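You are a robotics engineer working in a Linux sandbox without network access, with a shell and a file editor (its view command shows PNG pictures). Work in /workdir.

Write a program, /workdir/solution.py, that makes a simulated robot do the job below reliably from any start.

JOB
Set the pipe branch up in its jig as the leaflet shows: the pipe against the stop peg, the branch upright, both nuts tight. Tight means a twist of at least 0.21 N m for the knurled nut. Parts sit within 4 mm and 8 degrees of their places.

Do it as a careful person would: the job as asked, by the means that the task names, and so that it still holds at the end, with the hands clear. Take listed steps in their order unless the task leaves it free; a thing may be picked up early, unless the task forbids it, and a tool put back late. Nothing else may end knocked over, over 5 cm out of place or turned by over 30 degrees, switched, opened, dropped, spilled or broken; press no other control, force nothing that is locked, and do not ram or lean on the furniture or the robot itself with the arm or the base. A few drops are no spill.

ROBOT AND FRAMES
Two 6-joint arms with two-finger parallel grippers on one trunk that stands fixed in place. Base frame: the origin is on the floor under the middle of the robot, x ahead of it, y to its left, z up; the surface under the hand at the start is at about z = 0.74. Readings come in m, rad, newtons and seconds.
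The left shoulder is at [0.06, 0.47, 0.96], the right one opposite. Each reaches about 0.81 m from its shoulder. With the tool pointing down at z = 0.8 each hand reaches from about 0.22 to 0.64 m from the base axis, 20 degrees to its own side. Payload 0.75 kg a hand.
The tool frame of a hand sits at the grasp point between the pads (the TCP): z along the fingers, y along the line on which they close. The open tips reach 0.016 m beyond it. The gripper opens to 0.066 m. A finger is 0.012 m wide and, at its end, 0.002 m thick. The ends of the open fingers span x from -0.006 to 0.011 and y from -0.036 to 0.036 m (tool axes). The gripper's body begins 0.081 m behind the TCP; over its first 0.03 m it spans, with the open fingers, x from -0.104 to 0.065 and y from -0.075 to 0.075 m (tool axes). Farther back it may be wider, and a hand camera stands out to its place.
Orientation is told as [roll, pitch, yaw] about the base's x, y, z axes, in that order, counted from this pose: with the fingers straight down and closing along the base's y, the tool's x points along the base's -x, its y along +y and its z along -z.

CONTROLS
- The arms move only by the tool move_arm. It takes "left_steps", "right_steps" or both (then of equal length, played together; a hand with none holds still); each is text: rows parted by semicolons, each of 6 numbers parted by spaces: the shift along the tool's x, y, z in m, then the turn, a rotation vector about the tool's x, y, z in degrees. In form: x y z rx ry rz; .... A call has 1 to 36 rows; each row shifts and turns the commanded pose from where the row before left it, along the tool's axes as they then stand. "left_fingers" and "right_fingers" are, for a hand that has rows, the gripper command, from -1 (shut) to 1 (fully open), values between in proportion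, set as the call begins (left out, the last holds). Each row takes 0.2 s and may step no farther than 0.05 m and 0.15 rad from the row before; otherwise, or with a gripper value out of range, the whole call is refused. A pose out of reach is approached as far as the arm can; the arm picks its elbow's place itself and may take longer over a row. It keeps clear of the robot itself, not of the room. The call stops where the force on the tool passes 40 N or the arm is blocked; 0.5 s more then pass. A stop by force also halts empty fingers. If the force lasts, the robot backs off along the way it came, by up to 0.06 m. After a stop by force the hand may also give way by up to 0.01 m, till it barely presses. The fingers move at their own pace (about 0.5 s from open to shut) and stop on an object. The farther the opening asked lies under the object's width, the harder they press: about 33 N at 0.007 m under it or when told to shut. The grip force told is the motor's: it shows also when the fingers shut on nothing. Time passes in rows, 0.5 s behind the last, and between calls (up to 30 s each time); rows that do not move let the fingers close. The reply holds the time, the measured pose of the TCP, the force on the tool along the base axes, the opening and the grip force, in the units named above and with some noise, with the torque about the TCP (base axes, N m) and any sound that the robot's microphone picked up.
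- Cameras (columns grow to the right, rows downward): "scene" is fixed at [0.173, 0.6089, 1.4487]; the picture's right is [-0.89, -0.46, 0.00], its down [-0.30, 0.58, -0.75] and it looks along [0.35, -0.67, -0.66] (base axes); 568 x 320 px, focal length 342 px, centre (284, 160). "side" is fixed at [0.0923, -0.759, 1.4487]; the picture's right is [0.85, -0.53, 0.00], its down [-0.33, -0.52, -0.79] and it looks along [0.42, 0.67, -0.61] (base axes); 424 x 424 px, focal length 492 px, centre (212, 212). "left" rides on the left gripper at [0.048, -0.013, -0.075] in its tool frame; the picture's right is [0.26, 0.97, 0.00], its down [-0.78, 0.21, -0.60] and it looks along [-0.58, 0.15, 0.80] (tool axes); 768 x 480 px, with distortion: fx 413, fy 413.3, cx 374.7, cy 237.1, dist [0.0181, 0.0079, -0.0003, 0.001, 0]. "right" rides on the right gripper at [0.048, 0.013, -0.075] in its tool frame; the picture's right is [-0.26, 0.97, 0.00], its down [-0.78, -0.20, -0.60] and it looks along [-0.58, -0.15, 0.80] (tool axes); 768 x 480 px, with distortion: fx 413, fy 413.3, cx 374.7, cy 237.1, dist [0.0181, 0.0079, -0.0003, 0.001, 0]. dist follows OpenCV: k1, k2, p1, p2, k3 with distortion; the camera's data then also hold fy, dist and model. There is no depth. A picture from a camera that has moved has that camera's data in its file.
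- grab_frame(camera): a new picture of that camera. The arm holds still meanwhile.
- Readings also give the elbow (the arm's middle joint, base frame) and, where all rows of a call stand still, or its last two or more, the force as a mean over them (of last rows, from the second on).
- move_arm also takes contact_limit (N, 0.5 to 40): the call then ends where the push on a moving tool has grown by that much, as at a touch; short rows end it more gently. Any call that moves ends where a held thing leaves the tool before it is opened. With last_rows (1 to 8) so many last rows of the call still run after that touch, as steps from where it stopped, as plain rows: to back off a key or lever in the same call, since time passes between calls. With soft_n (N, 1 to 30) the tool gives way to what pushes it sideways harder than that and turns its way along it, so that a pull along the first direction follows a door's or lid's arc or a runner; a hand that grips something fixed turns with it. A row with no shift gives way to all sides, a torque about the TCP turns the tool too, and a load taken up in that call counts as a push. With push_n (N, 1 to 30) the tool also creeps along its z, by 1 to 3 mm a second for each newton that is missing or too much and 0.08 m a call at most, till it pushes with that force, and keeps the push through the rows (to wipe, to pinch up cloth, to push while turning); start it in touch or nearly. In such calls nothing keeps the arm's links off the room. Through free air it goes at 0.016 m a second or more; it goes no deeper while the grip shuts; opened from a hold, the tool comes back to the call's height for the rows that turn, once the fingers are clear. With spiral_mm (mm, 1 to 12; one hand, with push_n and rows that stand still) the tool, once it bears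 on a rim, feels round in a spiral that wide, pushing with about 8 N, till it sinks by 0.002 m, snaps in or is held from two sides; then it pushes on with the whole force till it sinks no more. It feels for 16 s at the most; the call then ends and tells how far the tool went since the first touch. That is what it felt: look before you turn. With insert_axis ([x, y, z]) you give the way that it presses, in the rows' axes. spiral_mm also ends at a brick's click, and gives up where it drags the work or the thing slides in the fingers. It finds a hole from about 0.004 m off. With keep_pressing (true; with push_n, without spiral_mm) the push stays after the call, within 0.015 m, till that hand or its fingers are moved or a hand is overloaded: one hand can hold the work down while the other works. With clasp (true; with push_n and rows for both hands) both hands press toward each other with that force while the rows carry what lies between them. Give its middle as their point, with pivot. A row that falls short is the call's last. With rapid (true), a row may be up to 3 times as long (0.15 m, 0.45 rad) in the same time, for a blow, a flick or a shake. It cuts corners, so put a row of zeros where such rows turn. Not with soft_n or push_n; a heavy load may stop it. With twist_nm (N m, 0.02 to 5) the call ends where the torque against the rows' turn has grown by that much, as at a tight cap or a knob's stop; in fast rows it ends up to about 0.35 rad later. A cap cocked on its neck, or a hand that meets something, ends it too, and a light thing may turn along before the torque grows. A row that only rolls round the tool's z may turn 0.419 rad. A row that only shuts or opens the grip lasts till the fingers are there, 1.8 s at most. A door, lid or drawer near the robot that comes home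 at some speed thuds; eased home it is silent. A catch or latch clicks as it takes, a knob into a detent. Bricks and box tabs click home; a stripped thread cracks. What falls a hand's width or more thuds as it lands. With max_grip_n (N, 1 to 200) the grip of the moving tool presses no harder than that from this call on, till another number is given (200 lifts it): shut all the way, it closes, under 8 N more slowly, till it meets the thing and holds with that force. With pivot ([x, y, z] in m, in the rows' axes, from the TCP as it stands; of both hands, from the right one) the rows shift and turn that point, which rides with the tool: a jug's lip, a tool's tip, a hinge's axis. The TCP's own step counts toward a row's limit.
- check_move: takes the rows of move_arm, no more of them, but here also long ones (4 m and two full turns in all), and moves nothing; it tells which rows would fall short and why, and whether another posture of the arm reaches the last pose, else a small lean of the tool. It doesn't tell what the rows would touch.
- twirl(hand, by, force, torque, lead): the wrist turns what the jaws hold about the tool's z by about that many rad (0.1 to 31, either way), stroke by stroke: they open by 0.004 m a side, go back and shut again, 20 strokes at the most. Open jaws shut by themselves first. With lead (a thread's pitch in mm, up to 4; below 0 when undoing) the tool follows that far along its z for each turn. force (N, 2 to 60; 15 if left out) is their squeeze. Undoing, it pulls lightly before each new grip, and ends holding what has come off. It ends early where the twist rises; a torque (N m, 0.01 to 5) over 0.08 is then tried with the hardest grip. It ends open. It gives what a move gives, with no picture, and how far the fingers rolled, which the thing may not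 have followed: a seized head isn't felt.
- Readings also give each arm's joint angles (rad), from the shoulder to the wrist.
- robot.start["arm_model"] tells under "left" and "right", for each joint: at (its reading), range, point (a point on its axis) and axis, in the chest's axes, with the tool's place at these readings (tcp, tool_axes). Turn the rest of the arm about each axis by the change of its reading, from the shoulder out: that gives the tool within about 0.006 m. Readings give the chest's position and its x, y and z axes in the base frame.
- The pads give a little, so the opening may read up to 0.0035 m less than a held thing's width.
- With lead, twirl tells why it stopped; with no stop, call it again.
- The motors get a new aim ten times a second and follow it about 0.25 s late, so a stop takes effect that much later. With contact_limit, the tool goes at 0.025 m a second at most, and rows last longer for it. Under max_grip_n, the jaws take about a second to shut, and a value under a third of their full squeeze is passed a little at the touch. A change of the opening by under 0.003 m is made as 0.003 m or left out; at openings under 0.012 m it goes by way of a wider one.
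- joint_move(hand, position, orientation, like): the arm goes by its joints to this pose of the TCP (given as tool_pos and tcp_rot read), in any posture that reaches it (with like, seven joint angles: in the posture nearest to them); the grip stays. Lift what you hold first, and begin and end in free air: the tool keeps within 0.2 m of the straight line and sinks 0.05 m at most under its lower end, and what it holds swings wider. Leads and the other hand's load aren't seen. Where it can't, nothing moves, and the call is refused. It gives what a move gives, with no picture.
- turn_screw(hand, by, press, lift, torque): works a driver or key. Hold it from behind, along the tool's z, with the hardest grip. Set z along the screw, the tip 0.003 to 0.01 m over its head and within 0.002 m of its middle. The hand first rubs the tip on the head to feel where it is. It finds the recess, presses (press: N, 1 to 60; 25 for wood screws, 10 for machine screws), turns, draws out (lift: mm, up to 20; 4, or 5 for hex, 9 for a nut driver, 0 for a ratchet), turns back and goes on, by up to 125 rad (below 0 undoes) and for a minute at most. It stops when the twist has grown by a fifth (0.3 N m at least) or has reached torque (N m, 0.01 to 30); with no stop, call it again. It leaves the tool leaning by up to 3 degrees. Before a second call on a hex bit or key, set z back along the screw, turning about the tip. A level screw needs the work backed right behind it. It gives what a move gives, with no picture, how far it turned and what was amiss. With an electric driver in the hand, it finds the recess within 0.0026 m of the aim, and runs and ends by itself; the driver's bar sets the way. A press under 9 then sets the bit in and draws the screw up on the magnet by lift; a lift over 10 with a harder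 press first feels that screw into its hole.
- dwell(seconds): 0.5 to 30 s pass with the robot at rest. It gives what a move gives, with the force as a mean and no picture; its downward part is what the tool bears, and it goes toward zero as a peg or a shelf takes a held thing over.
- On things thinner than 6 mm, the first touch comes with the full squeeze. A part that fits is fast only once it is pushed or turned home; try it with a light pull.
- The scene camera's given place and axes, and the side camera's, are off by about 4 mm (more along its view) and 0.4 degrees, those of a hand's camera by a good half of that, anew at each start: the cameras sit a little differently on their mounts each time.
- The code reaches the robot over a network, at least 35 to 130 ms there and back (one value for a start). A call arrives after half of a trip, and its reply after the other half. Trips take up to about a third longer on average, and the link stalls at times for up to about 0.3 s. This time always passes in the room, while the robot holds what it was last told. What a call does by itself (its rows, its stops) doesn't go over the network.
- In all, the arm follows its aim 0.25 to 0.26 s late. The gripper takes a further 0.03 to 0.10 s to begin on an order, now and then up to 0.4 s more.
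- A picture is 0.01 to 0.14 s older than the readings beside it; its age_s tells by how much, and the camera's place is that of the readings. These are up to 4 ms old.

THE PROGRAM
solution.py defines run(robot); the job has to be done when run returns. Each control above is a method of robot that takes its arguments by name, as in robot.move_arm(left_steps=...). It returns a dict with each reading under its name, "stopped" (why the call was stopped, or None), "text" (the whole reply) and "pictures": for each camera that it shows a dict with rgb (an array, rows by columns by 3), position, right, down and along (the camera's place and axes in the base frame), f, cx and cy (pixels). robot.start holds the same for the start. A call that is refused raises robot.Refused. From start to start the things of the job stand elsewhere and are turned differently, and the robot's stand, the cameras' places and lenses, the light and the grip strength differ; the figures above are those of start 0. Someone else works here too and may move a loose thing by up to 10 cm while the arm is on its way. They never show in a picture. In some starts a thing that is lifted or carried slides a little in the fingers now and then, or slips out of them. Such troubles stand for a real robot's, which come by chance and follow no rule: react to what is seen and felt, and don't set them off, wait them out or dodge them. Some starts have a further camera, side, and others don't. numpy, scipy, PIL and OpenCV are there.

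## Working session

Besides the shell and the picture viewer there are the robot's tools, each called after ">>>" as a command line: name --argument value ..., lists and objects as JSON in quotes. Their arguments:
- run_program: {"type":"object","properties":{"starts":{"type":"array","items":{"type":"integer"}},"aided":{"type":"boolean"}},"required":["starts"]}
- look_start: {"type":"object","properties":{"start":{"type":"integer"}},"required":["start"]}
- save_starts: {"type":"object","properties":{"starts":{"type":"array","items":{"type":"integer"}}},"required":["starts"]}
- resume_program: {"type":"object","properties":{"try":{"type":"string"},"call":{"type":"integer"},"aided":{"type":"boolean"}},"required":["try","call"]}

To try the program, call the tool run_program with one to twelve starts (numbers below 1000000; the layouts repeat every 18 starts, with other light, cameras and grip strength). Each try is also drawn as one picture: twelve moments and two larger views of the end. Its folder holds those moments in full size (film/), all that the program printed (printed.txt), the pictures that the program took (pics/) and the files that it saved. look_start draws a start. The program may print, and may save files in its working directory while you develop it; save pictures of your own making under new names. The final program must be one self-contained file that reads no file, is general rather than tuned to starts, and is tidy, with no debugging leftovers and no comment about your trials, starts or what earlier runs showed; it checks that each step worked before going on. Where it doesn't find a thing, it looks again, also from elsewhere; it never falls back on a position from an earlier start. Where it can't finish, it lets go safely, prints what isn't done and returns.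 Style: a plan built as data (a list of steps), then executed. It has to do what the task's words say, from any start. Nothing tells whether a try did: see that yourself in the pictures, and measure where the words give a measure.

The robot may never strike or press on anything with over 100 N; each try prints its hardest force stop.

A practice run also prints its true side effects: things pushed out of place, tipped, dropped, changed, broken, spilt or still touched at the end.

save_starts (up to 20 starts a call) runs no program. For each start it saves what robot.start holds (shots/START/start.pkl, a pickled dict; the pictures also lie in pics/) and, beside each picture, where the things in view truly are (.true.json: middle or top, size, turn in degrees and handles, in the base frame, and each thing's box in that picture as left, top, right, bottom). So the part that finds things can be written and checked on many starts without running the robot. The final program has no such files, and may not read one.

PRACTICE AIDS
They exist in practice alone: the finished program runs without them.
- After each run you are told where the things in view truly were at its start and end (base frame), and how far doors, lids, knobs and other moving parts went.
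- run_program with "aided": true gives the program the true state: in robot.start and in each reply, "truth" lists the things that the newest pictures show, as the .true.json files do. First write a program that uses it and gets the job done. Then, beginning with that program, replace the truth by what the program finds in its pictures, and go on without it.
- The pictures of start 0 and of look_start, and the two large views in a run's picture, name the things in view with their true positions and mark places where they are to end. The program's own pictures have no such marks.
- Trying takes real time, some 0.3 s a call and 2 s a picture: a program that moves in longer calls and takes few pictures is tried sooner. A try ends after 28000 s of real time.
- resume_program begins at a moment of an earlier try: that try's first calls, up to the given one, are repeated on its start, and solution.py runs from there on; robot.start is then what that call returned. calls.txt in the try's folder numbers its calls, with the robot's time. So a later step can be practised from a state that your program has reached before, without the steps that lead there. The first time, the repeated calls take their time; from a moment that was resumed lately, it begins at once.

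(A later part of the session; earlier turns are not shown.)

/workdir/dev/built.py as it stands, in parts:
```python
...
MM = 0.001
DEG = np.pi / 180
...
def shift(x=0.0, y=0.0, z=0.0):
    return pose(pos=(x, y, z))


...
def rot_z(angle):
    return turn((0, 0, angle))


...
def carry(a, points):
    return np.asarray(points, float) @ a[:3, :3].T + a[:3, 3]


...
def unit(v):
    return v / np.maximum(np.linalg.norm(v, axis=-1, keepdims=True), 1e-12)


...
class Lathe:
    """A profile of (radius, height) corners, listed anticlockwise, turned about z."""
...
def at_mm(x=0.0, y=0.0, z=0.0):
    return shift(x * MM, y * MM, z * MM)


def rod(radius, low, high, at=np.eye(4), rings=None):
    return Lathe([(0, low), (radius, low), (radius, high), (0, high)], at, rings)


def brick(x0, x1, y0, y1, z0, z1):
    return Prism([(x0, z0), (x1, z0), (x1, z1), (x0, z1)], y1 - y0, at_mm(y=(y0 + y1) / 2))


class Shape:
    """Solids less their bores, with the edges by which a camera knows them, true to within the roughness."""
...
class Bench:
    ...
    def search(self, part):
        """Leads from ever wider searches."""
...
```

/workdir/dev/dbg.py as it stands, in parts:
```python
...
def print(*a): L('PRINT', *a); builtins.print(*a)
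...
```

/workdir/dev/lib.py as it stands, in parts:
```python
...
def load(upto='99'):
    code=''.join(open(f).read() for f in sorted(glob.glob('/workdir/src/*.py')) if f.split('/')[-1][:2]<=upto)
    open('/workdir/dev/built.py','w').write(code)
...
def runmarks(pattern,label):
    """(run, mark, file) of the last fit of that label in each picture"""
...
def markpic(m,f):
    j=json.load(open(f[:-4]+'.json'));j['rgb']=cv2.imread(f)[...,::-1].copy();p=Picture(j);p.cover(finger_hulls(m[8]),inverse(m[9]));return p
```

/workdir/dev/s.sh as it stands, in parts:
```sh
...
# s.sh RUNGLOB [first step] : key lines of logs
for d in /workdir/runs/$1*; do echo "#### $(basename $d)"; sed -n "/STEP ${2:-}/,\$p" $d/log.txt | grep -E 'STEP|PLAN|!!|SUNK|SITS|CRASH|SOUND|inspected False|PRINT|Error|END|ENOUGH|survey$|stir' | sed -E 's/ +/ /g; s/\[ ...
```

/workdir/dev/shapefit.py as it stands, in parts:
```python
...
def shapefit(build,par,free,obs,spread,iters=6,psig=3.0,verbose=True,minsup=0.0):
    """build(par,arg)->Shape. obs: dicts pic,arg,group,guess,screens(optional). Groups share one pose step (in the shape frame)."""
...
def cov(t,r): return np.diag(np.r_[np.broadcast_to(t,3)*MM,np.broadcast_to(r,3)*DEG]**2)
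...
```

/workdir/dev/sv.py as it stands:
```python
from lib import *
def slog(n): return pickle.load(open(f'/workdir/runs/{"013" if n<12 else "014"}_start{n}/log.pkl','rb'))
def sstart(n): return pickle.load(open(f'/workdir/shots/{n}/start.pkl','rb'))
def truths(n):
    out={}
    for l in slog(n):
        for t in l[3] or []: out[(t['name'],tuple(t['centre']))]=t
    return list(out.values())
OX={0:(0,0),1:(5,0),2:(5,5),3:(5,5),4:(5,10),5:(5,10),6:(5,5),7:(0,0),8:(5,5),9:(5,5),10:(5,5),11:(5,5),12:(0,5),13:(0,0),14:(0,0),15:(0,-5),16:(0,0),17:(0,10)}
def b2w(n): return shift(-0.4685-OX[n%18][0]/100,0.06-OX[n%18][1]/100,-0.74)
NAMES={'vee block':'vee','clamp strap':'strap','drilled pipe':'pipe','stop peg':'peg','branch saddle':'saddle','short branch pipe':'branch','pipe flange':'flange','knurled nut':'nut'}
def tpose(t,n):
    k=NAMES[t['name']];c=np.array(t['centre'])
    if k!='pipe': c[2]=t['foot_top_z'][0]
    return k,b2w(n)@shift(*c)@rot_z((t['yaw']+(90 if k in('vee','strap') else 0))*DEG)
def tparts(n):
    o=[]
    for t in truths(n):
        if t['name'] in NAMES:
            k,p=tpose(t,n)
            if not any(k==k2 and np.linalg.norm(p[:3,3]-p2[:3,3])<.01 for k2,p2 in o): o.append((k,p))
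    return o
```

View /workdir/v/a.png

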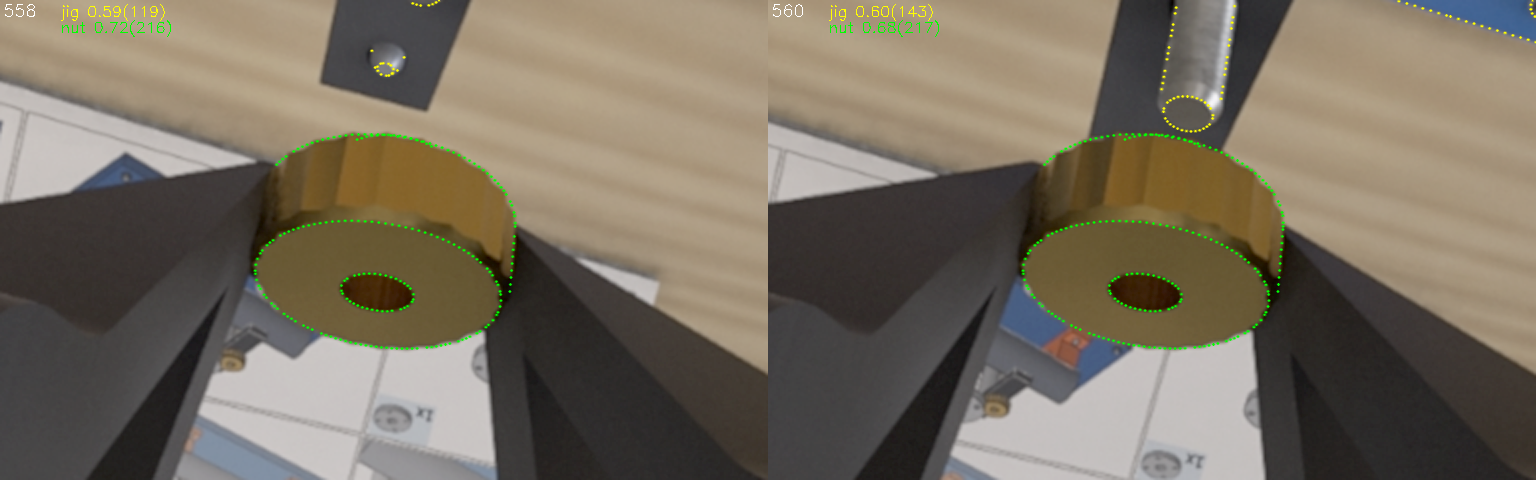

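```bash
cd /workdir; sed -n 1,40p dev/shapefit.py | cut -c1-200; cat shots/0/pics/*right.true.json 2>/dev/null | python -c "
import sys,json
d=json.load(sys.stdin)
for t in (d if isinstance(d,list) else d.get('things',[])): print(t.get('name'),t.get('size'))
" ; cat shots/0/pics/*scene.true.json | python -c "
import sys,json
d=json.load(sys.stdin)
for t in (d if isinstance(d,list) else d.get('things',[])): print(t.get('name'),t.get('size'))
"
```

```text
from lib import *
from scipy.spatial import cKDTree
def shapefit(build,par,free,obs,spread,iters=6,psig=3.0,verbose=True,minsup=0.0):
    """build(par,arg)->Shape. obs: dicts pic,arg,group,guess,screens(optional). Groups share one pose step (in the shape frame)."""
    par=dict(par);groups=sorted({o['group'] for o in obs});G=len(groups);n=len(free)
    steps={g:np.zeros(6) for g in groups};p0=np.array([par[k] for k in free],float)
    Pi=np.linalg.inv(spread)
    for g in groups:
        fs=[fit(o["pic"],build(par,o.get("arg")),o['guess'],spread,o.get('screens',())) for o in obs if o['group']==g]
        steps[g]=max(fs,key=lambda f:f.score).step
    for it in range(iters):
        H=np.zeros((n+6*G,n+6*G));b=np.zeros(n+6*G);cache={};sup=[]
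        width=[2.5,1.8,1.3,1.0,0.8,0.7][min(it//2,5)]
        for o in obs:
            a=o.get('arg')
            if a not in cache: cache[a]=[build(par,a)]+[build({**par,k:par[k]+1e-4},a) for k in free]
            sh=cache[a];g=groups.index(o['group']);at=o['guess']@nudge(steps[o['group']])
            t=trace(o['pic'],sh[0],at,o.get('screens',()),spacing=3)
            o['at']=at;o['trace']=t
            if len(t.edge)<8: o['sup']=0;continue
            eye=inverse(at)[:3,3];P=sh[0].edges(eye)[0];idx=cKDTree(P).query(t.points)[1]
            cols=[]
            for s in sh[1:]:
                Q=s.edges(eye)[0]
                cols.append(((Q-P)[idx]*t.slope[:,:3]).sum(1)/1e-4 if len(Q)==len(P) else np.zeros(len(idx)))
            off,w=edge_peaks(o['pic'],t,8);near=w*np.exp(-.5*(off/width)**2);tot=near.sum(1);aim=(near*off).sum(1)/(tot+1e-9)
            tr=tot/(tot+CLUTTER)/width**2/(1+0.08*np.bincount(t.edge)[t.edge])
            o['sup']=np.minimum(tot,1).mean();sup.append(o['sup']);o['aim']=aim;o['tot']=tot
            if o['sup']<minsup: continue
            J=np.c_[np.array(cols).T.reshape(len(idx),n),t.slope];ix=np.r_[np.arange(n),n+6*g+np.arange(6)].astype(int)
            H[np.ix_(ix,ix)]+=(J.T*tr)@J;b[ix]+=(J.T*tr)@aim
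        cur=np.array([par[k] for k in free])
        H[:n,:n]+=np.eye(n)/psig**2;b[:n]+=(p0-cur)/psig**2
        for g,name in enumerate(groups):
            s=slice(n+6*g,n+6*g+6);H[s,s]+=Pi;b[s]-=Pi@steps[name]
        d=np.linalg.solve(H,b)
        for i,k in enumerate(free): par[k]+=d[i]
        for g,name in enumerate(groups): steps[name]=steps[name]+d[n+6*g:n+6*g+6]
    sd=np.sqrt(np.diag(np.linalg.inv(H))[:n])
    if verbose:
vee block [0.024, 0.092, 0.034]
clamp strap [0.022, 0.091, 0.01]
vee block [0.024, 0.092, 0.034]
clamp strap [0.022, 0.091, 0.01]
drilled pipe [0.24, 0.042, 0.042]
stop peg [0.016, 0.016, 0.062]
branch saddle [0.034, 0.034, 0.03]
short branch pipe [0.021, 0.021, 0.06]
pipe flange [0.058, 0.058, 0.018]
knurled nut [0.03, 0.03, 0.016]
knurled nut [0.03, 0.03, 0.016]
vee block [0.024, 0.092, 0.034]
clamp strap [0.022, 0.091, 0.01]
vee block [0.024, 0.092, 0.034]
clamp strap [0.022, 0.091, 0.01]
drilled pipe [0.24, 0.042, 0.042]
stop peg [0.016, 0.016, 0.062]
branch saddle [0.034, 0.034, 0.03]
short branch pipe [0.021, 0.021, 0.06]
pipe flange [0.058, 0.058, 0.018]
knurled nut [0.03, 0.03, 0.016]
knurled nut [0.03, 0.03, 0.016]
```

```bash
cd /workdir/dev; export OMP_NUM_THREADS=1; sed -n 40,70p shapefit.py | cut -c1-220; cat > t9.py <<'EOF'
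from shapefit import *
import re
def nut(p,a): return Shape([Lathe([(p['b'],0),(p['c'],0),(p['c'],p['h']),(p['r'],p['h']),(p['r'],p['H']-p['k']),(p['t'],p['H']),(p['b'],p['H'])],rings=[0,1,2,3,5,6])],roughness=.3)
def peg(p,a): return Shape([Lathe([(0,0),(p['e'],0),(p['s'],p['k']),(p['s'],p['h']),(p['r'],p['h']),(p['r'],p['H']-p['k2']),(p['e2'],p['H']),(0,p['H'])],rings=[1,2,4,6])])
def strap(p,a): return Shape([brick(-p['L'],p['L2'],-p['w'],p['w'],p['z'],p['h'])],[rod(p['r1'],p['z'],p['h'],at_mm(p['x1'])),rod(p['r2'],p['z'],p['h'],at_mm(p['x2']))])
def flange(p,a):
    profile=[(p['b'],0),(p['c'],0),(p['c'],p['h']),(p['R'],p['h']),(p['R'],p['H']),(p['i'],p['H']),(p['i'],12),(p['b'],12)]
    return Shape([Lathe(profile)],[rod(p['r'],p['h'],p['H'],rot_z(a*DEG)@at_mm(p['x'])) for a in(45,135,225,315)])
K={'nut':(nut,dict(b=4.15,c=7.6,h=6.1,r=14.8,k=.8,t=13.9,H=16),'b h r t H',-1.41),
 'stop peg':(peg,dict(e=4.2,s=5.8,k=1.6,h=14,r=8,k2=.9,e2=7.1,H=62),'s h r e2 H',.55),
 'strap':(strap,dict(w=11,h=9.8,z=0,r1=4.55,x1=2.5,r2=3.5,x2=34.5,L=45.5,L2=45.5),'w h z r1 x1 r2 x2 L L2',.8),
 'flange':(flange,dict(b=10.9,c=16,h=8,R=29,H=18,i=7.8,r=2.75,x=22.4),'h R H i r x',.53)}
for name in sys.argv[2:]:
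    b,par,free,bias=K[name]
    ms=[]
    for d in sorted(glob.glob('/workdir/runs/'+sys.argv[1]+'*')):
        ns={int(l.split()[0]) for l in open(d+'/log.txt') if 'load True' in l}
        ms+=[x for x in runmarks(d.split('/')[-1],name) if x[1][0] in ns and x[1][3]>.4 and x[1][4]>100 and np.linalg.norm(x[1][6][:3,3])<.16]
    ms=ms[::1+len(ms)//30]
    sh=b(par,None)
    obs=[dict(pic=markpic(m,f),group=i,guess=shift(*-bias*MM*unit(carry(m[6],sh.middle)))@m[6]) for i,(r,m,f) in enumerate(ms)]
    print(name,len(obs),'old',np.percentile([m[3] for r,m,f in ms],[0,10,50,90]))
    shapefit(b,par,free.split(),obs,cov(.02,.3),iters=8)
EOF
timeout 550 python t9.py 028 nut "stop peg" strap flange
```

```text
    if verbose:
        print(' '.join(f'{k}={par[k]:.2f}({s:.2f})' for k,s in zip(free,sd)));print("support",np.percentile(sup,[0,10,50,90]))
    return par,steps
def cov(t,r): return np.diag(np.r_[np.broadcast_to(t,3)*MM,np.broadcast_to(r,3)*DEG]**2)
def toolpose(r,h): return pose(Rotation.from_euler('xyz',r[h+'_tcp_rot']).as_matrix()@np.diag([-1.,1,-1]),r[h+'_tool_pos'])
def mount(h):
    s=-1 if h=='left' else 1
    R=Rotation.from_matrix(np.array([[-0.256*s,0.9667,0],[-0.7756,-0.2053*s,-0.597],[-0.577,-0.153*s,0.8022]]).T).as_matrix()
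    return pose(R,(0.048,0.013*s,-0.075))
nut 21 old [0.57 0.6  0.67 0.7 ]
b=4.24(0.02) h=6.27(0.04) r=15.08(0.02) t=14.02(0.02) H=16.14(0.02)
support [0.48 0.53 0.61 0.66]
stop peg 18 old [0.49 0.55 0.65 0.71]
s=5.80(0.03) h=14.26(0.08) r=7.96(0.01) e2=7.06(0.02) H=61.87(0.06)
support [0.38 0.5  0.64 0.71]
strap 26 old [0.43 0.59 0.68 0.75]
w=10.88(0.01) h=9.76(0.02) z=0.14(0.03) r1=4.54(0.02) x1=2.50(0.03) r2=3.49(0.02) x2=34.35(0.04) L=45.24(0.02) L2=45.17(0.03)
support [0.38 0.56 0.69 0.74]
flange 12 old [0.69 0.69 0.73 0.75]
h=7.95(0.04) R=28.83(0.02) H=17.95(0.02) i=7.82(0.03) r=2.80(0.02) x=22.24(0.03)
support [0.69 0.7  0.73 0.76]
```

```bash
cd /workdir; grep -h "left the tool" runs/0[2]*/log.txt | grep '!!' | awk '{print $4,$13,$14}' | sort | uniq -c; for f in $(grep -l "left the tool" runs/0[12]*/log.txt); do echo $f $(grep -m3 "STOPPED.*left the tool" $f | awk '{print $1}'); done; python - <<'EOF'
import glob,re,collections,numpy as np
S=collections.defaultdict(list)
for f in glob.glob('/workdir/runs/02[678]*/log.txt'):
    prev=None
    for l in open(f):
        if 'load True' in l and prev:
            m=re.search(r'\] ([a-z ]+) (0\.\d+)\((\d+)\) step \[(.*?)\] \[(.*?)\]',prev)
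            if m: S[m.group(1)].append((float(m.group(2)),np.linalg.norm([float(x) for x in m.group(4).split()]),np.linalg.norm([float(x) for x in m.group(5).split()])))
        prev=l
for k,v in S.items():
    v=np.array(v);print(k,len(v),np.percentile(v[:,0],[0,2,10,50]).round(2),'steps',np.sort(v[:,1])[-5:].round(1),np.sort(v[:,2])[-5:].round(1))
EOF
```

```text
      1 glide: 7 (left
      1 glide: 9 (left
      1 pick: 7 (left
      1 pick: 9 (left
runs/027_start0/log.txt 165
runs/028_start8/log.txt 722
branch pipe 15 [0.57 0.57 0.58 0.67] steps [1.  1.2 1.2 1.3 1.5] [0.5 0.6 1.  1.  1.4]
vee block 108 [0.57 0.59 0.6  0.66] steps [1.4 1.5 1.6 2.6 2.9] [1.3 1.3 2.  3.2 3.3]
stop peg 71 [0.31 0.5  0.56 0.63] steps [1.9 2.1 2.3 2.4 7.5] [1.1 1.2 1.2 1.3 2.9]
pipe 53 [0.55 0.55 0.58 0.66] steps [1.3 1.3 1.5 1.6 2.2] [2.  3.7 4.4 5.5 6.8]
saddle 126 [0.47 0.47 0.5  0.6 ] steps [1.5 1.5 1.5 1.7 2. ] [1.9 2.  3.2 4.3 6.4]
strap 100 [0.42 0.48 0.59 0.68] steps [2.4 2.5 2.5 2.8 6.7] [3.5 3.9 4.9 6.  6.5]
nut 84 [0.53 0.55 0.58 0.67] steps [1.5 1.6 1.8 3.6 3.9] [2.  2.2 3.8 4.  4.2]
flange 12 [0.69 0.69 0.69 0.72] steps [0.1 0.4 0.5 1.1 2.2] [0.1 0.3 0.4 0.5 1.7]
```

```bash
cd /workdir; for s in 0 2 8; do echo "## $s"; sed -n "/STEP 7/,/STEP 9/p" runs/028_start$s/log.txt | grep -E "STEP|nut 0\..*truth|NUT circle 0->" | sed -E 's/ +/ /g; s/\[ /[/g; s/^ ?([0-9]+) [0-9.]+ /\1 /; s/\[[0-9]+\] nut (0\.[0-9]+).*-> \[[^ ]+ +[^ ]+ +([0-9.]+)\].*truth knurled nut \[[^ ]+ +[^ ]+ +([0-9.]+)\].*yaw ([-0-9.]+).*/look \1 z\2 T\3 yaw \4/; s/NUT circle 0->(-[0-9]+) at ([-0-9.]+) Mz ([-0-9.]+) (None|stopped).*/(\2 \3 \4)/; s/ None//' | awk '{$1="";printf "%s;",$0}' | sed 's/ ===== /\n/g' | cut -c1-3000; echo; done
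```

```text
## 0

STEP 7 right nut (real 680 s, cpu 68 s); look 0.61 z0.4 T8. yaw 98.0; look 0.64 z0.4 T8. yaw 98.0; [445] nut 0.54(182) step [-0.8 0.2 1.5] [0. 0.2 0. ] -> [-80.7 332.2 1. ] h-0.0 l0.1 sd [0.7 0.7 0.8] [0.6 0.6 7.1]| truth knurled nut [-82. 332. 8.] err [1.3 0.2 1. ] yaw 98.0 tilt 0; look 0.60 z1.4 T8. yaw 98.0; look 0.63 z39.4 T46. yaw 98.0; look 0.60 z35.4 T42. yaw 68.0; look 0.60 z10.9 T17. yaw 68.0; look 0.78 z1.6 T8. yaw 68.0; look 0.61 z1.6 T8. yaw 68.0; look 0.50 z1.5 T8. yaw 68.0; look 0.55 z1.7 T8. yaw 68.0; look 0.61 z40.9 T47. yaw 69.0; look 0.56 z141.5 T149. yaw 84.0; look 0.58 z117.7 T125. yaw 85.0; [494] nut 0.58(223) step [-0. -0.2 0. ] [-0.6 -0.1 -0. ] -> [35.8 -61.2 98. ] h-15.2 l0.6 sd [0.3 0.4 0.5] [1.1 0.9 1.6]| truth knurled nut [36. -60. 105.] err [-0.2 -1.1 1. ] yaw 85.0 tilt 0; NUT circle 0->0 at -0.1 Mz 0.03 [36.2 -59.6 112.2] tilt7 roll-0 lag [2.3 2.6 7.5] F [-2.9 -3.6 -0.1] w 44.4; look 0.51 z97.4 T105. yaw 85.0; (-74.7 0.02); (-74.8 0.03); (-74.5 0.06); (-74.7 0.04); look 0.53 z96.2 T104. yaw 150.0; (-74.7 0.06); (-74.7 0.05); (-74.5 0.02); (-74.8 0.04); look 0.51 z95.1 T103. yaw -150.0; (-74.6 0.04); (-74.7 0.03); (-74.7 0.04); (-74.9 0.06); [523] nut 0.51(241) step [-0.1 -0.6 0.3] [0.4 -0.1 -0. ] -> [36.1 -60.3 94. ] h0.0 l0.5 sd [0.2 0.2 0.5] [0.8 0.8 0. ]| truth knurled nut [36. -60. 102.] err [0.1 -0.4 0. ] yaw -90.0 tilt 0; (-74.8 0.04); (-74.7 0.03); (-74.6 0.06); (-74.9 0.08); [532] nut 0.52(241) step [-0.2 -0.6 0.4] [0.3 -0.1 -0. ] -> [36.1 -60.3 93. ] h0.0 l0.5 sd [0.2 0.2 0.5] [0.8 0.8 0. ]| truth knurled nut [36. -60. 101.] err [0.1 -0.4 0. ] yaw -31.0 tilt 0; (-74.7 -0.01); (-75.0 0.02); (-74.8 0.06); (-74.6 0.05); look 0.50 z91.9 T100. yaw 29.0; (-74.8 0.04); (-74.7 0.04); (-74.7 0.03); (-74.9 0.03); look 0.52 z90.8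 T99. yaw 89.0; (-74.7 0.02); (-74.7 0.04); (-74.9 0.03); (-74.5 0.05); look 0.47 z89.8 T97. yaw 149.0; (-73.8 0.24); (-14.1 -0.02 stopped); look 0.49 z89.4 T97. yaw 76.0; (-15.0 -0.01 stopped); look 0.49 z89.5 T97. yaw 75.0; (-16.5 0.06 stopped); look 0.48 z89.5 T97. yaw 74.0; (-16.2 0.01 stopped); look 0.46 z89.5 T97. yaw 74.0; (-16.7 0.02 stopped); look 0.49 z89.5 T97. yaw 73.0; (-18.2 -0.02 stopped); look 0.47 z89.5 T97. yaw 72.0; look 0.34 z89.7 T97. yaw 72.0;
STEP 8 left nut (real 1090 s, cpu 79 s); look 0.64 z0.3 T8. yaw -35.0; look 0.66 z0.3 T8. yaw -35.0; look 0.69 z0.4 T8. yaw -35.0; look 0.71 z0.7 T8. yaw -35.0; look 0.70 z37.8 T45. yaw -35.0; look 0.66 z141.4 T149. yaw -51.0; look 0.68 z119.7 T127. yaw -51.0; look 0.69 z97.7 T105. yaw -52.0; NUT circle 0->0 at 0.2 Mz 0.02 [36.7 59.1 110.5] tilt30 roll-0 lag [3.3 -3. 36.3] F [4.9 -6. -1.5] w 43.6; look 0.71 z97. T105. yaw -51.0; (-75.2 0.07); (-75.1 0.04); (-74.6 0.07); (-74.8 0.11); [638] nut 0.68(233) step [-0.7 0.1 0.3] [0. 0.1 0. ] -> [35.9 60. 96. ] h0.0 l0.0 sd [0.3 0.2 0.4] [0.7 0.7 0. ]| truth knurled nut [36. 60. 104.] err [-0.1 0. -0. ] yaw 3.0 tilt 0; (-74.6 0.07); (-75.0 0.08); (-74.7 0.03); (-74.9 0.08); look 0.68 z94.8 T103. yaw 64.0; (-75.2 0.05); (-75.0 0.06); (-74.7 0.10); (-74.9 0.07); look 0.67 z93.8 T102. yaw 123.0; (-75.1 0.08); (-74.8 0.05); (-74.9 0.09); (-74.9 0.07); look 0.67 z92.6 T101. yaw -180.0; (-75.0 0.06); (-75.0 0.05); (-75.0 0.06); (-75.0 0.09); look 0.68 z91.6 T100. yaw -122.0; (-75.2 0.05); (-75.3 0.06); (-74.9 0.10); (-74.7 0.07); look 0.68 z90.5 T99. yaw -62.0; (-74.5 0.07); (-75.1 0.07); (-75.1 0.04); (-75.0 0.08); look 0.67 z89.5 T97. yaw -3.0; (-74.4 0.33); (-17.9 0.00 stopped); look 0.65 z89.2 T97. yaw -77.0; (-0.7 0.06 stopped); look 0.66 z89.2 T97. yaw -78.0; (-1.1 -0.11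 stopped); look 0.66 z89.2 T97. yaw -78.0; (-0.7 -0.05 stopped); look 0.67 z89.2 T97. yaw -78.0; (-0.9 -0.10 stopped); look 0.65 z89.2 T97. yaw -78.0; (-0.5 -0.02 stopped); look 0.66 z89.3 T97. yaw -78.0; look 0.58 z89.3 T97. yaw -78.0;
STEP 9 branch pipe (real 1495 s, cpu 86 s);

## 2

STEP 7 right nut (real 699 s, cpu 66 s); look 0.61 z0.3 T8. yaw 41.0; look 0.65 z0.1 T8. yaw 41.0; look 0.56 z0.7 T8. yaw 41.0; [459] nut 0.63(227) step [-0.3 -0.1 0.7] [-0.1 -0.1 0. ] -> [57.4 347.8 1. ] h0.0 l0.0 sd [0.7 0.7 0.7] [0.6 0.6 7.3]| truth knurled nut [59. 348. 8.] err [-1.6 -0.2 1. ] yaw 41.0 tilt 0; look 0.65 z40.8 T48. yaw 41.0; [466] nut 0.57(231) step [-0.2 0. 0.3] [0. 0.3 -0. ] -> [-200.4 121.1 33. ] h-45.1 l0.3 sd [0.4 0.3 0.5] [1.1 1. 1.6]| truth knurled nut [-200. 120. 39.] err [-0.4 1.1 2. ] yaw -4.0 tilt 0; look 0.56 z9.7 T16. yaw -4.0; look 0.69 z1.4 T8. yaw -4.0; look 0.62 z1.2 T8. yaw -4.0; look 0.63 z1.1 T8. yaw -4.0; look 0.65 z1.5 T8. yaw -4.0; look 0.68 z44.1 T50. yaw -4.0; look 0.63 z140.1 T147. yaw -4.0; look 0.65 z118.1 T125. yaw -4.0; look 0.64 z108.2 T115. yaw -2.0; look 0.66 z141.8 T149. yaw -2.0; look 0.68 z117.9 T125. yaw -2.0; look 0.63 z108.2 T115. yaw -2.0; look 0.67 z142.1 T149. yaw -2.0; look 0.68 z117.9 T125. yaw -2.0; look 0.63 z97.4 T105. yaw 0.0; NUT circle 0->0 at 0.0 Mz -0.04 [36.4 -60.4 110.3] tilt30 roll-0 lag [2.3 3.2 10.7] F [-6.6 -4. 0.3] w 44.2; look 0.62 z96.7 T105. yaw 0.0; (-75.0 0.10); (-74.9 0.05); (-74.8 0.03); (-75.1 0.10); look 0.63 z95.6 T104. yaw 59.0; (-75.0 0.05); (-75.0 0.10); (-74.5 0.07); (-75.0 0.09); look 0.62 z94.7 T103. yaw 117.0; (-74.5 0.09); (-75.0 0.04); (-74.8 0.12); (-74.9 0.08); look 0.63 z93.6 T102. yaw 174.0; (-74.9 0.08); (-75.4 0.05); (-74.6 0.06); (-75.0 0.10); look 0.61 z92.5 T101. yaw -127.0; (-75.1 0.07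); (-75.2 0.05); (-74.7 0.10); (-74.9 0.08); look 0.63 z91.4 T100. yaw -63.0; (-74.8 0.11); (-74.7 0.08); (-74.7 0.08); (-75.2 0.04); look 0.61 z90.4 T99. yaw -5.0; (-75.0 0.08); (-75.1 0.06); (-74.7 0.09); (-74.7 0.08); look 0.61 z89.3 T97. yaw 61.0; (-73.8 0.25); (-14.2 0.09 stopped); look 0.58 z89.1 T97. yaw -13.0; (-14.2 0.15 stopped); look 0.60 z89.1 T97. yaw -14.0; (-15.0 0.08 stopped); look 0.59 z89.1 T97. yaw -14.0; (-15.1 0.11 stopped); look 0.58 z89.1 T97. yaw -15.0; (-15.4 0.09 stopped); look 0.61 z89.1 T97. yaw -15.0; (-15.8 0.00 stopped); look 0.58 z89.1 T97. yaw -15.0; look 0.48 z89.2 T97. yaw -15.0;
STEP 8 left nut (real 1315 s, cpu 77 s); look 0.60 z0.3 T8. yaw 58.0; look 0.67 z0.1 T8. yaw 58.0; look 0.72 z0.4 T8. yaw 58.0; look 0.69 z0.8 T8. yaw 58.0; [749] nut 0.66(220) step [-1.4 -0. 0.3] [0.2 0.7 -0. ] -> [26. 251.2 36. ] h0.5 l1.6 sd [0.6 0.3 0.4] [1.1 1. 1.5]| truth knurled nut [28. 251. 43.] err [-1.8 0.1 1. ] yaw 58.0 tilt 1; look 0.70 z140.3 T148. yaw 58.0; look 0.67 z118.3 T126. yaw 58.0; look 0.67 z97.2 T105. yaw 54.0; NUT circle 0->0 at 0.3 Mz -0.07 [36.9 58.9 112. ] tilt30 roll-0 lag [2.4 -0.6 9.5] F [-6.5 6.9 -0.4] w 43.8; look 0.65 z96.7 T105. yaw 54.0; (-75.1 0.07); (-74.9 0.03); (-74.9 0.08); (-74.7 0.09); look 0.65 z95.6 T104. yaw 110.0; (-74.7 0.10); (-74.8 0.11); (-74.8 0.06); (-74.8 0.01); look 0.64 z94.8 T103. yaw 169.0; (-74.8 0.06); (-74.9 0.04); (-74.8 0.09); (-74.8 0.04); look 0.65 z93.6 T102. yaw -135.0; (-74.8 0.06); (-74.9 0.09); (-74.8 0.09); (-74.8 0.06); look 0.65 z92.5 T101. yaw -79.0; (-74.8 0.06); (-74.8 0.10); (-74.8 0.07); (-74.9 0.05); look 0.63 z91.3 T100. yaw -21.0; (-75.0 0.10); (-74.8 0.07); (-74.9 0.08); (-74.9 0.06); look 0.62 z90.4 T98. yaw 42.0; (-74.8 0.04); (-75.2 0.07); (-75.1 0.06); (-75.1 0.08); look 0.61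 z89.4 T97. yaw 104.0; (-73.7 0.37); (-6.5 -0.13 stopped); look 0.59 z89.2 T97. yaw 38.0; (-6.9 0.03 stopped); look 0.60 z89.2 T97. yaw 38.0; (-6.9 0.06 stopped); look 0.60 z89.2 T97. yaw 38.0; (-7.8 0.06 stopped); look 0.59 z89.2 T97. yaw 38.0; (-6.1 -0.09 stopped); look 0.60 z89.2 T97. yaw 38.0; (-7.3 0.24 stopped); look 0.59 z89.2 T97. yaw 38.0; look 0.57 z89.2 T97. yaw 38.0;
STEP 9 branch pipe (real 1781 s, cpu 84 s);

## 8

STEP 7 right nut (real 594 s, cpu 63 s); look 0.71 z0.1 T8. yaw -97.0; look 0.64 z0.3 T8. yaw -97.0; look 0.69 z0.6 T8. yaw -97.0; look 0.67 z0.8 T8. yaw -97.0; look 0.73 z40.6 T48. yaw -97.0; look 0.69 z140.7 T148. yaw -82.0; look 0.71 z118.1 T126. yaw -82.0; [441] nut 0.67(218) step [-0.4 -0.6 0.4] [-3.4 2.4 0. ] -> [36.1 -61.2 98. ] h15.7 l3.2 sd [0.4 0.4 0.3] [0.8 0.7 1.6]| truth knurled nut [36. -60. 106.] err [0.3 -0.8 0. ] yaw -85.0 tilt 5; NUT circle 0->0 at 0.1 Mz 0.01 [35.9 -61.8 108.8] tilt30 roll-0 lag [4.5 5.2 37.6] F [2.5 1.4 -3.1] w 43.5; look 0.66 z96.7 T105. yaw -86.0; (-74.7 0.07); (-75.1 0.07); (-74.7 0.06); (-75.1 0.05); look 0.66 z95.6 T104. yaw -30.0; (-74.9 0.09); (-74.9 0.11); (-75.0 0.06); (-75.2 0.05); look 0.65 z94.8 T103. yaw 28.0; (-74.9 0.13); (-75.1 0.10); (-74.9 0.06); (-75.1 0.11); look 0.67 z93.6 T102. yaw 86.0; (-74.8 0.10); (-74.9 0.05); (-74.8 0.09); (-74.6 0.06); look 0.64 z92.6 T101. yaw 145.0; (-74.9 0.07); (-75.0 0.12); (-74.9 0.04); (-75.4 0.06); look 0.67 z91.5 T100. yaw -154.0; (-75.0 0.07); (-75.1 0.04); (-75.1 0.12); (-75.3 0.10); look 0.65 z90.4 T99. yaw -96.0; (-74.9 0.08); (-75.1 0.09); (-75.0 0.08); (-75.1 0.07); look 0.64 z89.4 T97. yaw -43.0; (-74.4 0.27); (-1.1 -0.01 stopped); look 0.63 z89.2 T97. yaw -106.0; (-19.3 0.15 stopped); look 0.64 z89.1 T97. yaw -110.0; (-0.7 -0.03 stopped); look 0.64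 z89.2 T97. yaw -110.0; (-0.6 -0.08 stopped); look 0.63 z89.2 T97. yaw -111.0; (-0.5 -0.09 stopped); look 0.63 z89.2 T97. yaw -111.0; (-2.0 -0.06 stopped); look 0.63 z89.2 T97. yaw -112.0; look 0.52 z89.2 T97. yaw -112.0;
STEP 8 left nut (real 1034 s, cpu 70 s); look 0.57 z0.3 T8. yaw 43.0; look 0.62 z0.4 T8. yaw 43.0; look 0.71 z0.7 T8. yaw 43.0; look 0.69 z0.8 T8. yaw 43.0; look 0.71 z39.4 T46. yaw 43.0; look 0.72 z141.3 T149. yaw 13.0; [560] nut 0.68(217) step [-0.1 -0.1 0.1] [-0.2 0.1 -0. ] -> [36.6 58.3 117. ] h-30.0 l1.0 sd [0.4 0.4 0.4] [0.8 0.8 1.6]| truth knurled nut [38. 59. 124.] err [-1.4 -0.6 1. ] yaw 13.0 tilt 2; look 0.73 z107.8 T115. yaw 14.0; look 0.73 z143.8 T151. yaw 13.0; look 0.70 z118.6 T126. yaw 14.0; [639] nut 0.72(220) step [0. 0. 0.] [-0.1 0.2 -0. ] -> [35.7 62.6 108. ] h-29.1 l1.0 sd [0.4 0.4 0.3] [0.7 0.8 1.7]| truth knurled nut [37. 63. 115.] err [-1.3 -0.5 1. ] yaw 14.0 tilt 1; look 0.11 z143.6 T147. yaw 15.0; look 0.71 z139.9 T147. yaw 15.0; look 0.67 z120.6 T128. yaw 15.0; [688] nut 0.69(219) step [-0.2 -0.1 0.1] [-1. 2. -0.] -> [35.6 65.6 108. ] h-28.0 l2.0 sd [0.5 0.4 0.3] [0.8 0.8 2.7]| truth knurled nut [37. 66. 115.] err [-1.2 -0.5 1. ] yaw 17.0 tilt 3; look 0.12 z32.6 T36. yaw 45.0; look 0.72 z28.5 T35. yaw 45.0; look 0.71 z9.2 T16. yaw 45.0; [709] nut 0.59(102) step [1.8 2.4 1. ] [0.1 0.1 0. ] -> [-29.4 371.6 1. ] h-0.1 l0.2 sd [1.1 1. 0.9] [0.7 0.7 7. ]| truth knurled nut [-29. 371. 8.] err [-0.4 0.6 1. ] yaw 45.0 tilt 0; [711] nut 0.63(101) step [-0.7 -0.5 0.3] [-0.1 0.2 -0. ] -> [-29.7 371.3 1. ] h-0.1 l0.1 sd [0.8 0.7 0.8] [0.7 0.7 7. ]| truth knurled nut [-29. 371. 8.] err [-0.7 0.3 1. ] yaw 45.0 tilt 0; look 0.69 z1.1 T8. yaw 45.0; look 0.70 z1.2 T8. yaw 45.0; look 0.11 z37.7 T8. yaw 46.0; look 0.14 z37.7 T8. yaw 46.0; look 0.26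 z37.7 T8. yaw 46.0; look 0.14 z37.7 T8. yaw 46.0; look 0.04 z37.7 T8. yaw 46.0; look 0.22 z37.7 T8. yaw 46.0; look 0.57 z0.3 T8. yaw 46.0; look 0.61 z0.4 T8. yaw 46.0; look 0.72 z0.6 T8. yaw 46.0; look 0.72 z0.8 T8. yaw 46.0; [750] nut 0.74(221) step [1.5 1. 0.2] [0.9 -0.2 -0. ] -> [-29.4 370. 39. ] h0.1 l0.6 sd [0.5 0.5 0.4] [1. 1. 1.5]| truth knurled nut [-31. 371. 46.] err [1.6 -1.1 1. ] yaw 46.0 tilt 1; [752] nut 0.69(220) step [0.4 0.4 0.2] [0.5 -0.1 0. ] -> [34.4 60.1 139. ] h150.1 l0.5 sd [0.5 0.4 0.4] [0.8 0.9 1.6]| truth knurled nut [36. 60. 146.] err [-1.5 0.1 1. ] yaw -164.0 tilt 1; look 0.69 z115.8 T123. yaw -164.0; look 0.66 z98.3 T106. yaw -164.0; NUT circle 0->0 at -0.0 Mz 0.03 [37.8 61. 112.2] tilt30 roll-0 lag [3. -4.4 36. ] F [6.1 -4.9 -1.3] w 44.2; look 0.70 z96.9 T105. yaw -165.0; (-75.0 0.08); (-75.2 0.07); (-74.7 0.11); (-74.6 0.10); look 0.70 z95.9 T104. yaw -107.0; (-75.0 0.03); (-74.9 0.08); (-74.6 0.05); (-74.6 0.09); look 0.67 z94.9 T103. yaw -47.0; (-75.0 0.08); (-74.5 0.08); (-75.0 0.08); (-75.1 0.04); look 0.67 z93.8 T102. yaw 12.0; (-74.8 0.05); (-75.0 0.08); (-75.3 -0.01); (-74.5 0.04); look 0.67 z92.7 T101. yaw 72.0; (-74.7 0.08); (-75.2 0.07); (-74.8 0.06); (-74.6 0.10); look 0.67 z91.7 T100. yaw 132.0; (-74.6 0.11); (-74.5 0.07); (-74.9 0.09); (-75.2 0.08); look 0.65 z90.6 T99. yaw -169.0; (-74.7 0.05); (-75.3 0.09); (-75.0 0.09); (-74.7 0.07); look 0.64 z89.6 
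```

```bash
cd /workdir; cat dev/t8.py; cat dev/ed.py; grep -c . dev/sv.py; for s in 0 2 4 7 8 12 15; do grep -m1 -o "left_finger_force[^,]*" runs/028_start$s/calls.txt; done; head -5 runs/028_start12/calls.txt | cut -c1-300; cat runs/028_start12/printed.txt | tail -20 | cut -c1-300
```

```text
"""planning feasibility on the true layouts"""
from sv import *
import os
K=dict(vee=VEE,strap=STRAP,pipe=PIPE,peg=PEG,saddle=SADDLE,branch=BRANCH,flange=FLANGE,nut=NUT)
def bench(n):
    class R: start=sstart(n)
    b=Fitter(R,PLAN);arms={a.name:a for a in b.arms};f=f'/tmp/bench{n}.pkl'
    if not os.path.exists(f):
        V=[View(arms[l[0]],l[2]) for l in slog(n)]
        for h in arms:
            vs=[v for v in V if v.arm.name==h]
            for v in vs: v.resume().check_mount()
            arms[h].wood=wood_colour(vs);b.calibrate(vs)
        for v in V: v.resume().check_jig((),3)
        P=[]
        for k,at in tparts(n):
            at=shift(-.0025)@at
            if k in('pipe','strap','saddle'):
                p=Part(K[k],b.belief);vs=sorted(V,key=lambda v:np.linalg.norm(v.picture.project(carry(inverse(v.camera),at[:3,3]))-[384,200]))[:3]
                b.identify(p,vs,at,1.5);at=p.at
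            P.append((k,at))
        pickle.dump(([g.value for g in b.belief.guesses[:7]],Ground.of_views(V,b.bodies()).heights,P),open(f,'wb'))
    vals,h,P=pickle.load(open(f,'rb'))
    for g,v in zip(b.belief.guesses,vals): g.value=v
    b.clutter=Ground(h)
    return b,P
if __name__=='__main__':
  Ground.of_views_=Ground.of_views
  for n in map(int,sys.argv[1:]):
    Ground.of_views=Ground.of_views_
    b,P=bench(n);out=[];Ground.of_views=lambda *a,**k:Ground.of_bodies([])
    b.leads=lambda kind,*a:[at for k,at in P if K[k] is kind]
    out.append(str([s.name for s in PLAN if b.hemmed_in(s)]))
    for step in PLAN:
        c=[(k,at) for k,at in P if K[k] is step.kind];o=[]
        for k,at in c:
            p=Part(step.kind,b.belief);p.guess.value=at
            txt=''
            for _ in range(4):
                start=b.surroundings(p,[]);t=b.choose(p,step,start,[])
                if t or step.kind is not STRAP: break
                arm=min(b.arms,key=lambda a:np.linalg.norm(a.outwards(p.at[:3,3])));cost,hand,way=best_push(arm,step.kind,start)
                out_=arm.outwards(p.at[:3,3]);rel=wrap(heading(p.at)-np.arctan2(out_[1],out_[0]),np.pi)
                txt+='(r%.3f rel%.0f push%.0f tilt%.0f c%.0f)'%(np.linalg.norm(out_),rel/DEG,np.linalg.norm(way[:3,3])*1e3,180-lean(hand)/DEG,cost)
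                if np.isinf(cost): break
                tip=carry(inverse(p.at),carry(hand,TIP[:3,3]));b.clutter=b.clutter.without(p.body)
                p.guess.value=about(carry(p.at,(-np.sign(tip[0])*.0236,0,0)),-np.sign(rel)*np.arctan((np.linalg.norm(way[:3,3])-.007)/.056))@p.at
            o.append((t.cost,at,txt+'%.0f'%t.cost) if t else (99,at,txt+'NONE'))
        out.append(c[0][0]+' '+'/'.join(x[2] for x in o))
        at=min(o,key=lambda x:x[0])[1];P=[x for x in P if x[1] is not at]
        b.clutter=b.clutter.without((step.kind.shape,at))
        p.guess.value=step.place;b.parts[step.name]=p;b.fitted.append(p);b.jig=Ground.of_bodies(b.bodies())
    print(n,'  '.join(out),flush=True)
def sub(path, a, b, count=1):
    path='/workdir/'+path;s=open(path).read(); assert a in s, (path, a); open(path,'w').write(s.replace(a,b,count))
def cut(path, start, end, new):
    path='/workdir/'+path;s=open(path).read(); i=s.index(start); j=s.index(end,i) if end else len(s); open(path,'w').write(s[:i]+new+s[j:])
22
1 3.9 s joint_move
2 7.1 s move_arm
3 7.9 s joint_move
4 11.1 s move_arm
5 13.9 s move_arm
crash GiveUp('no stop peg is to be seen')
```

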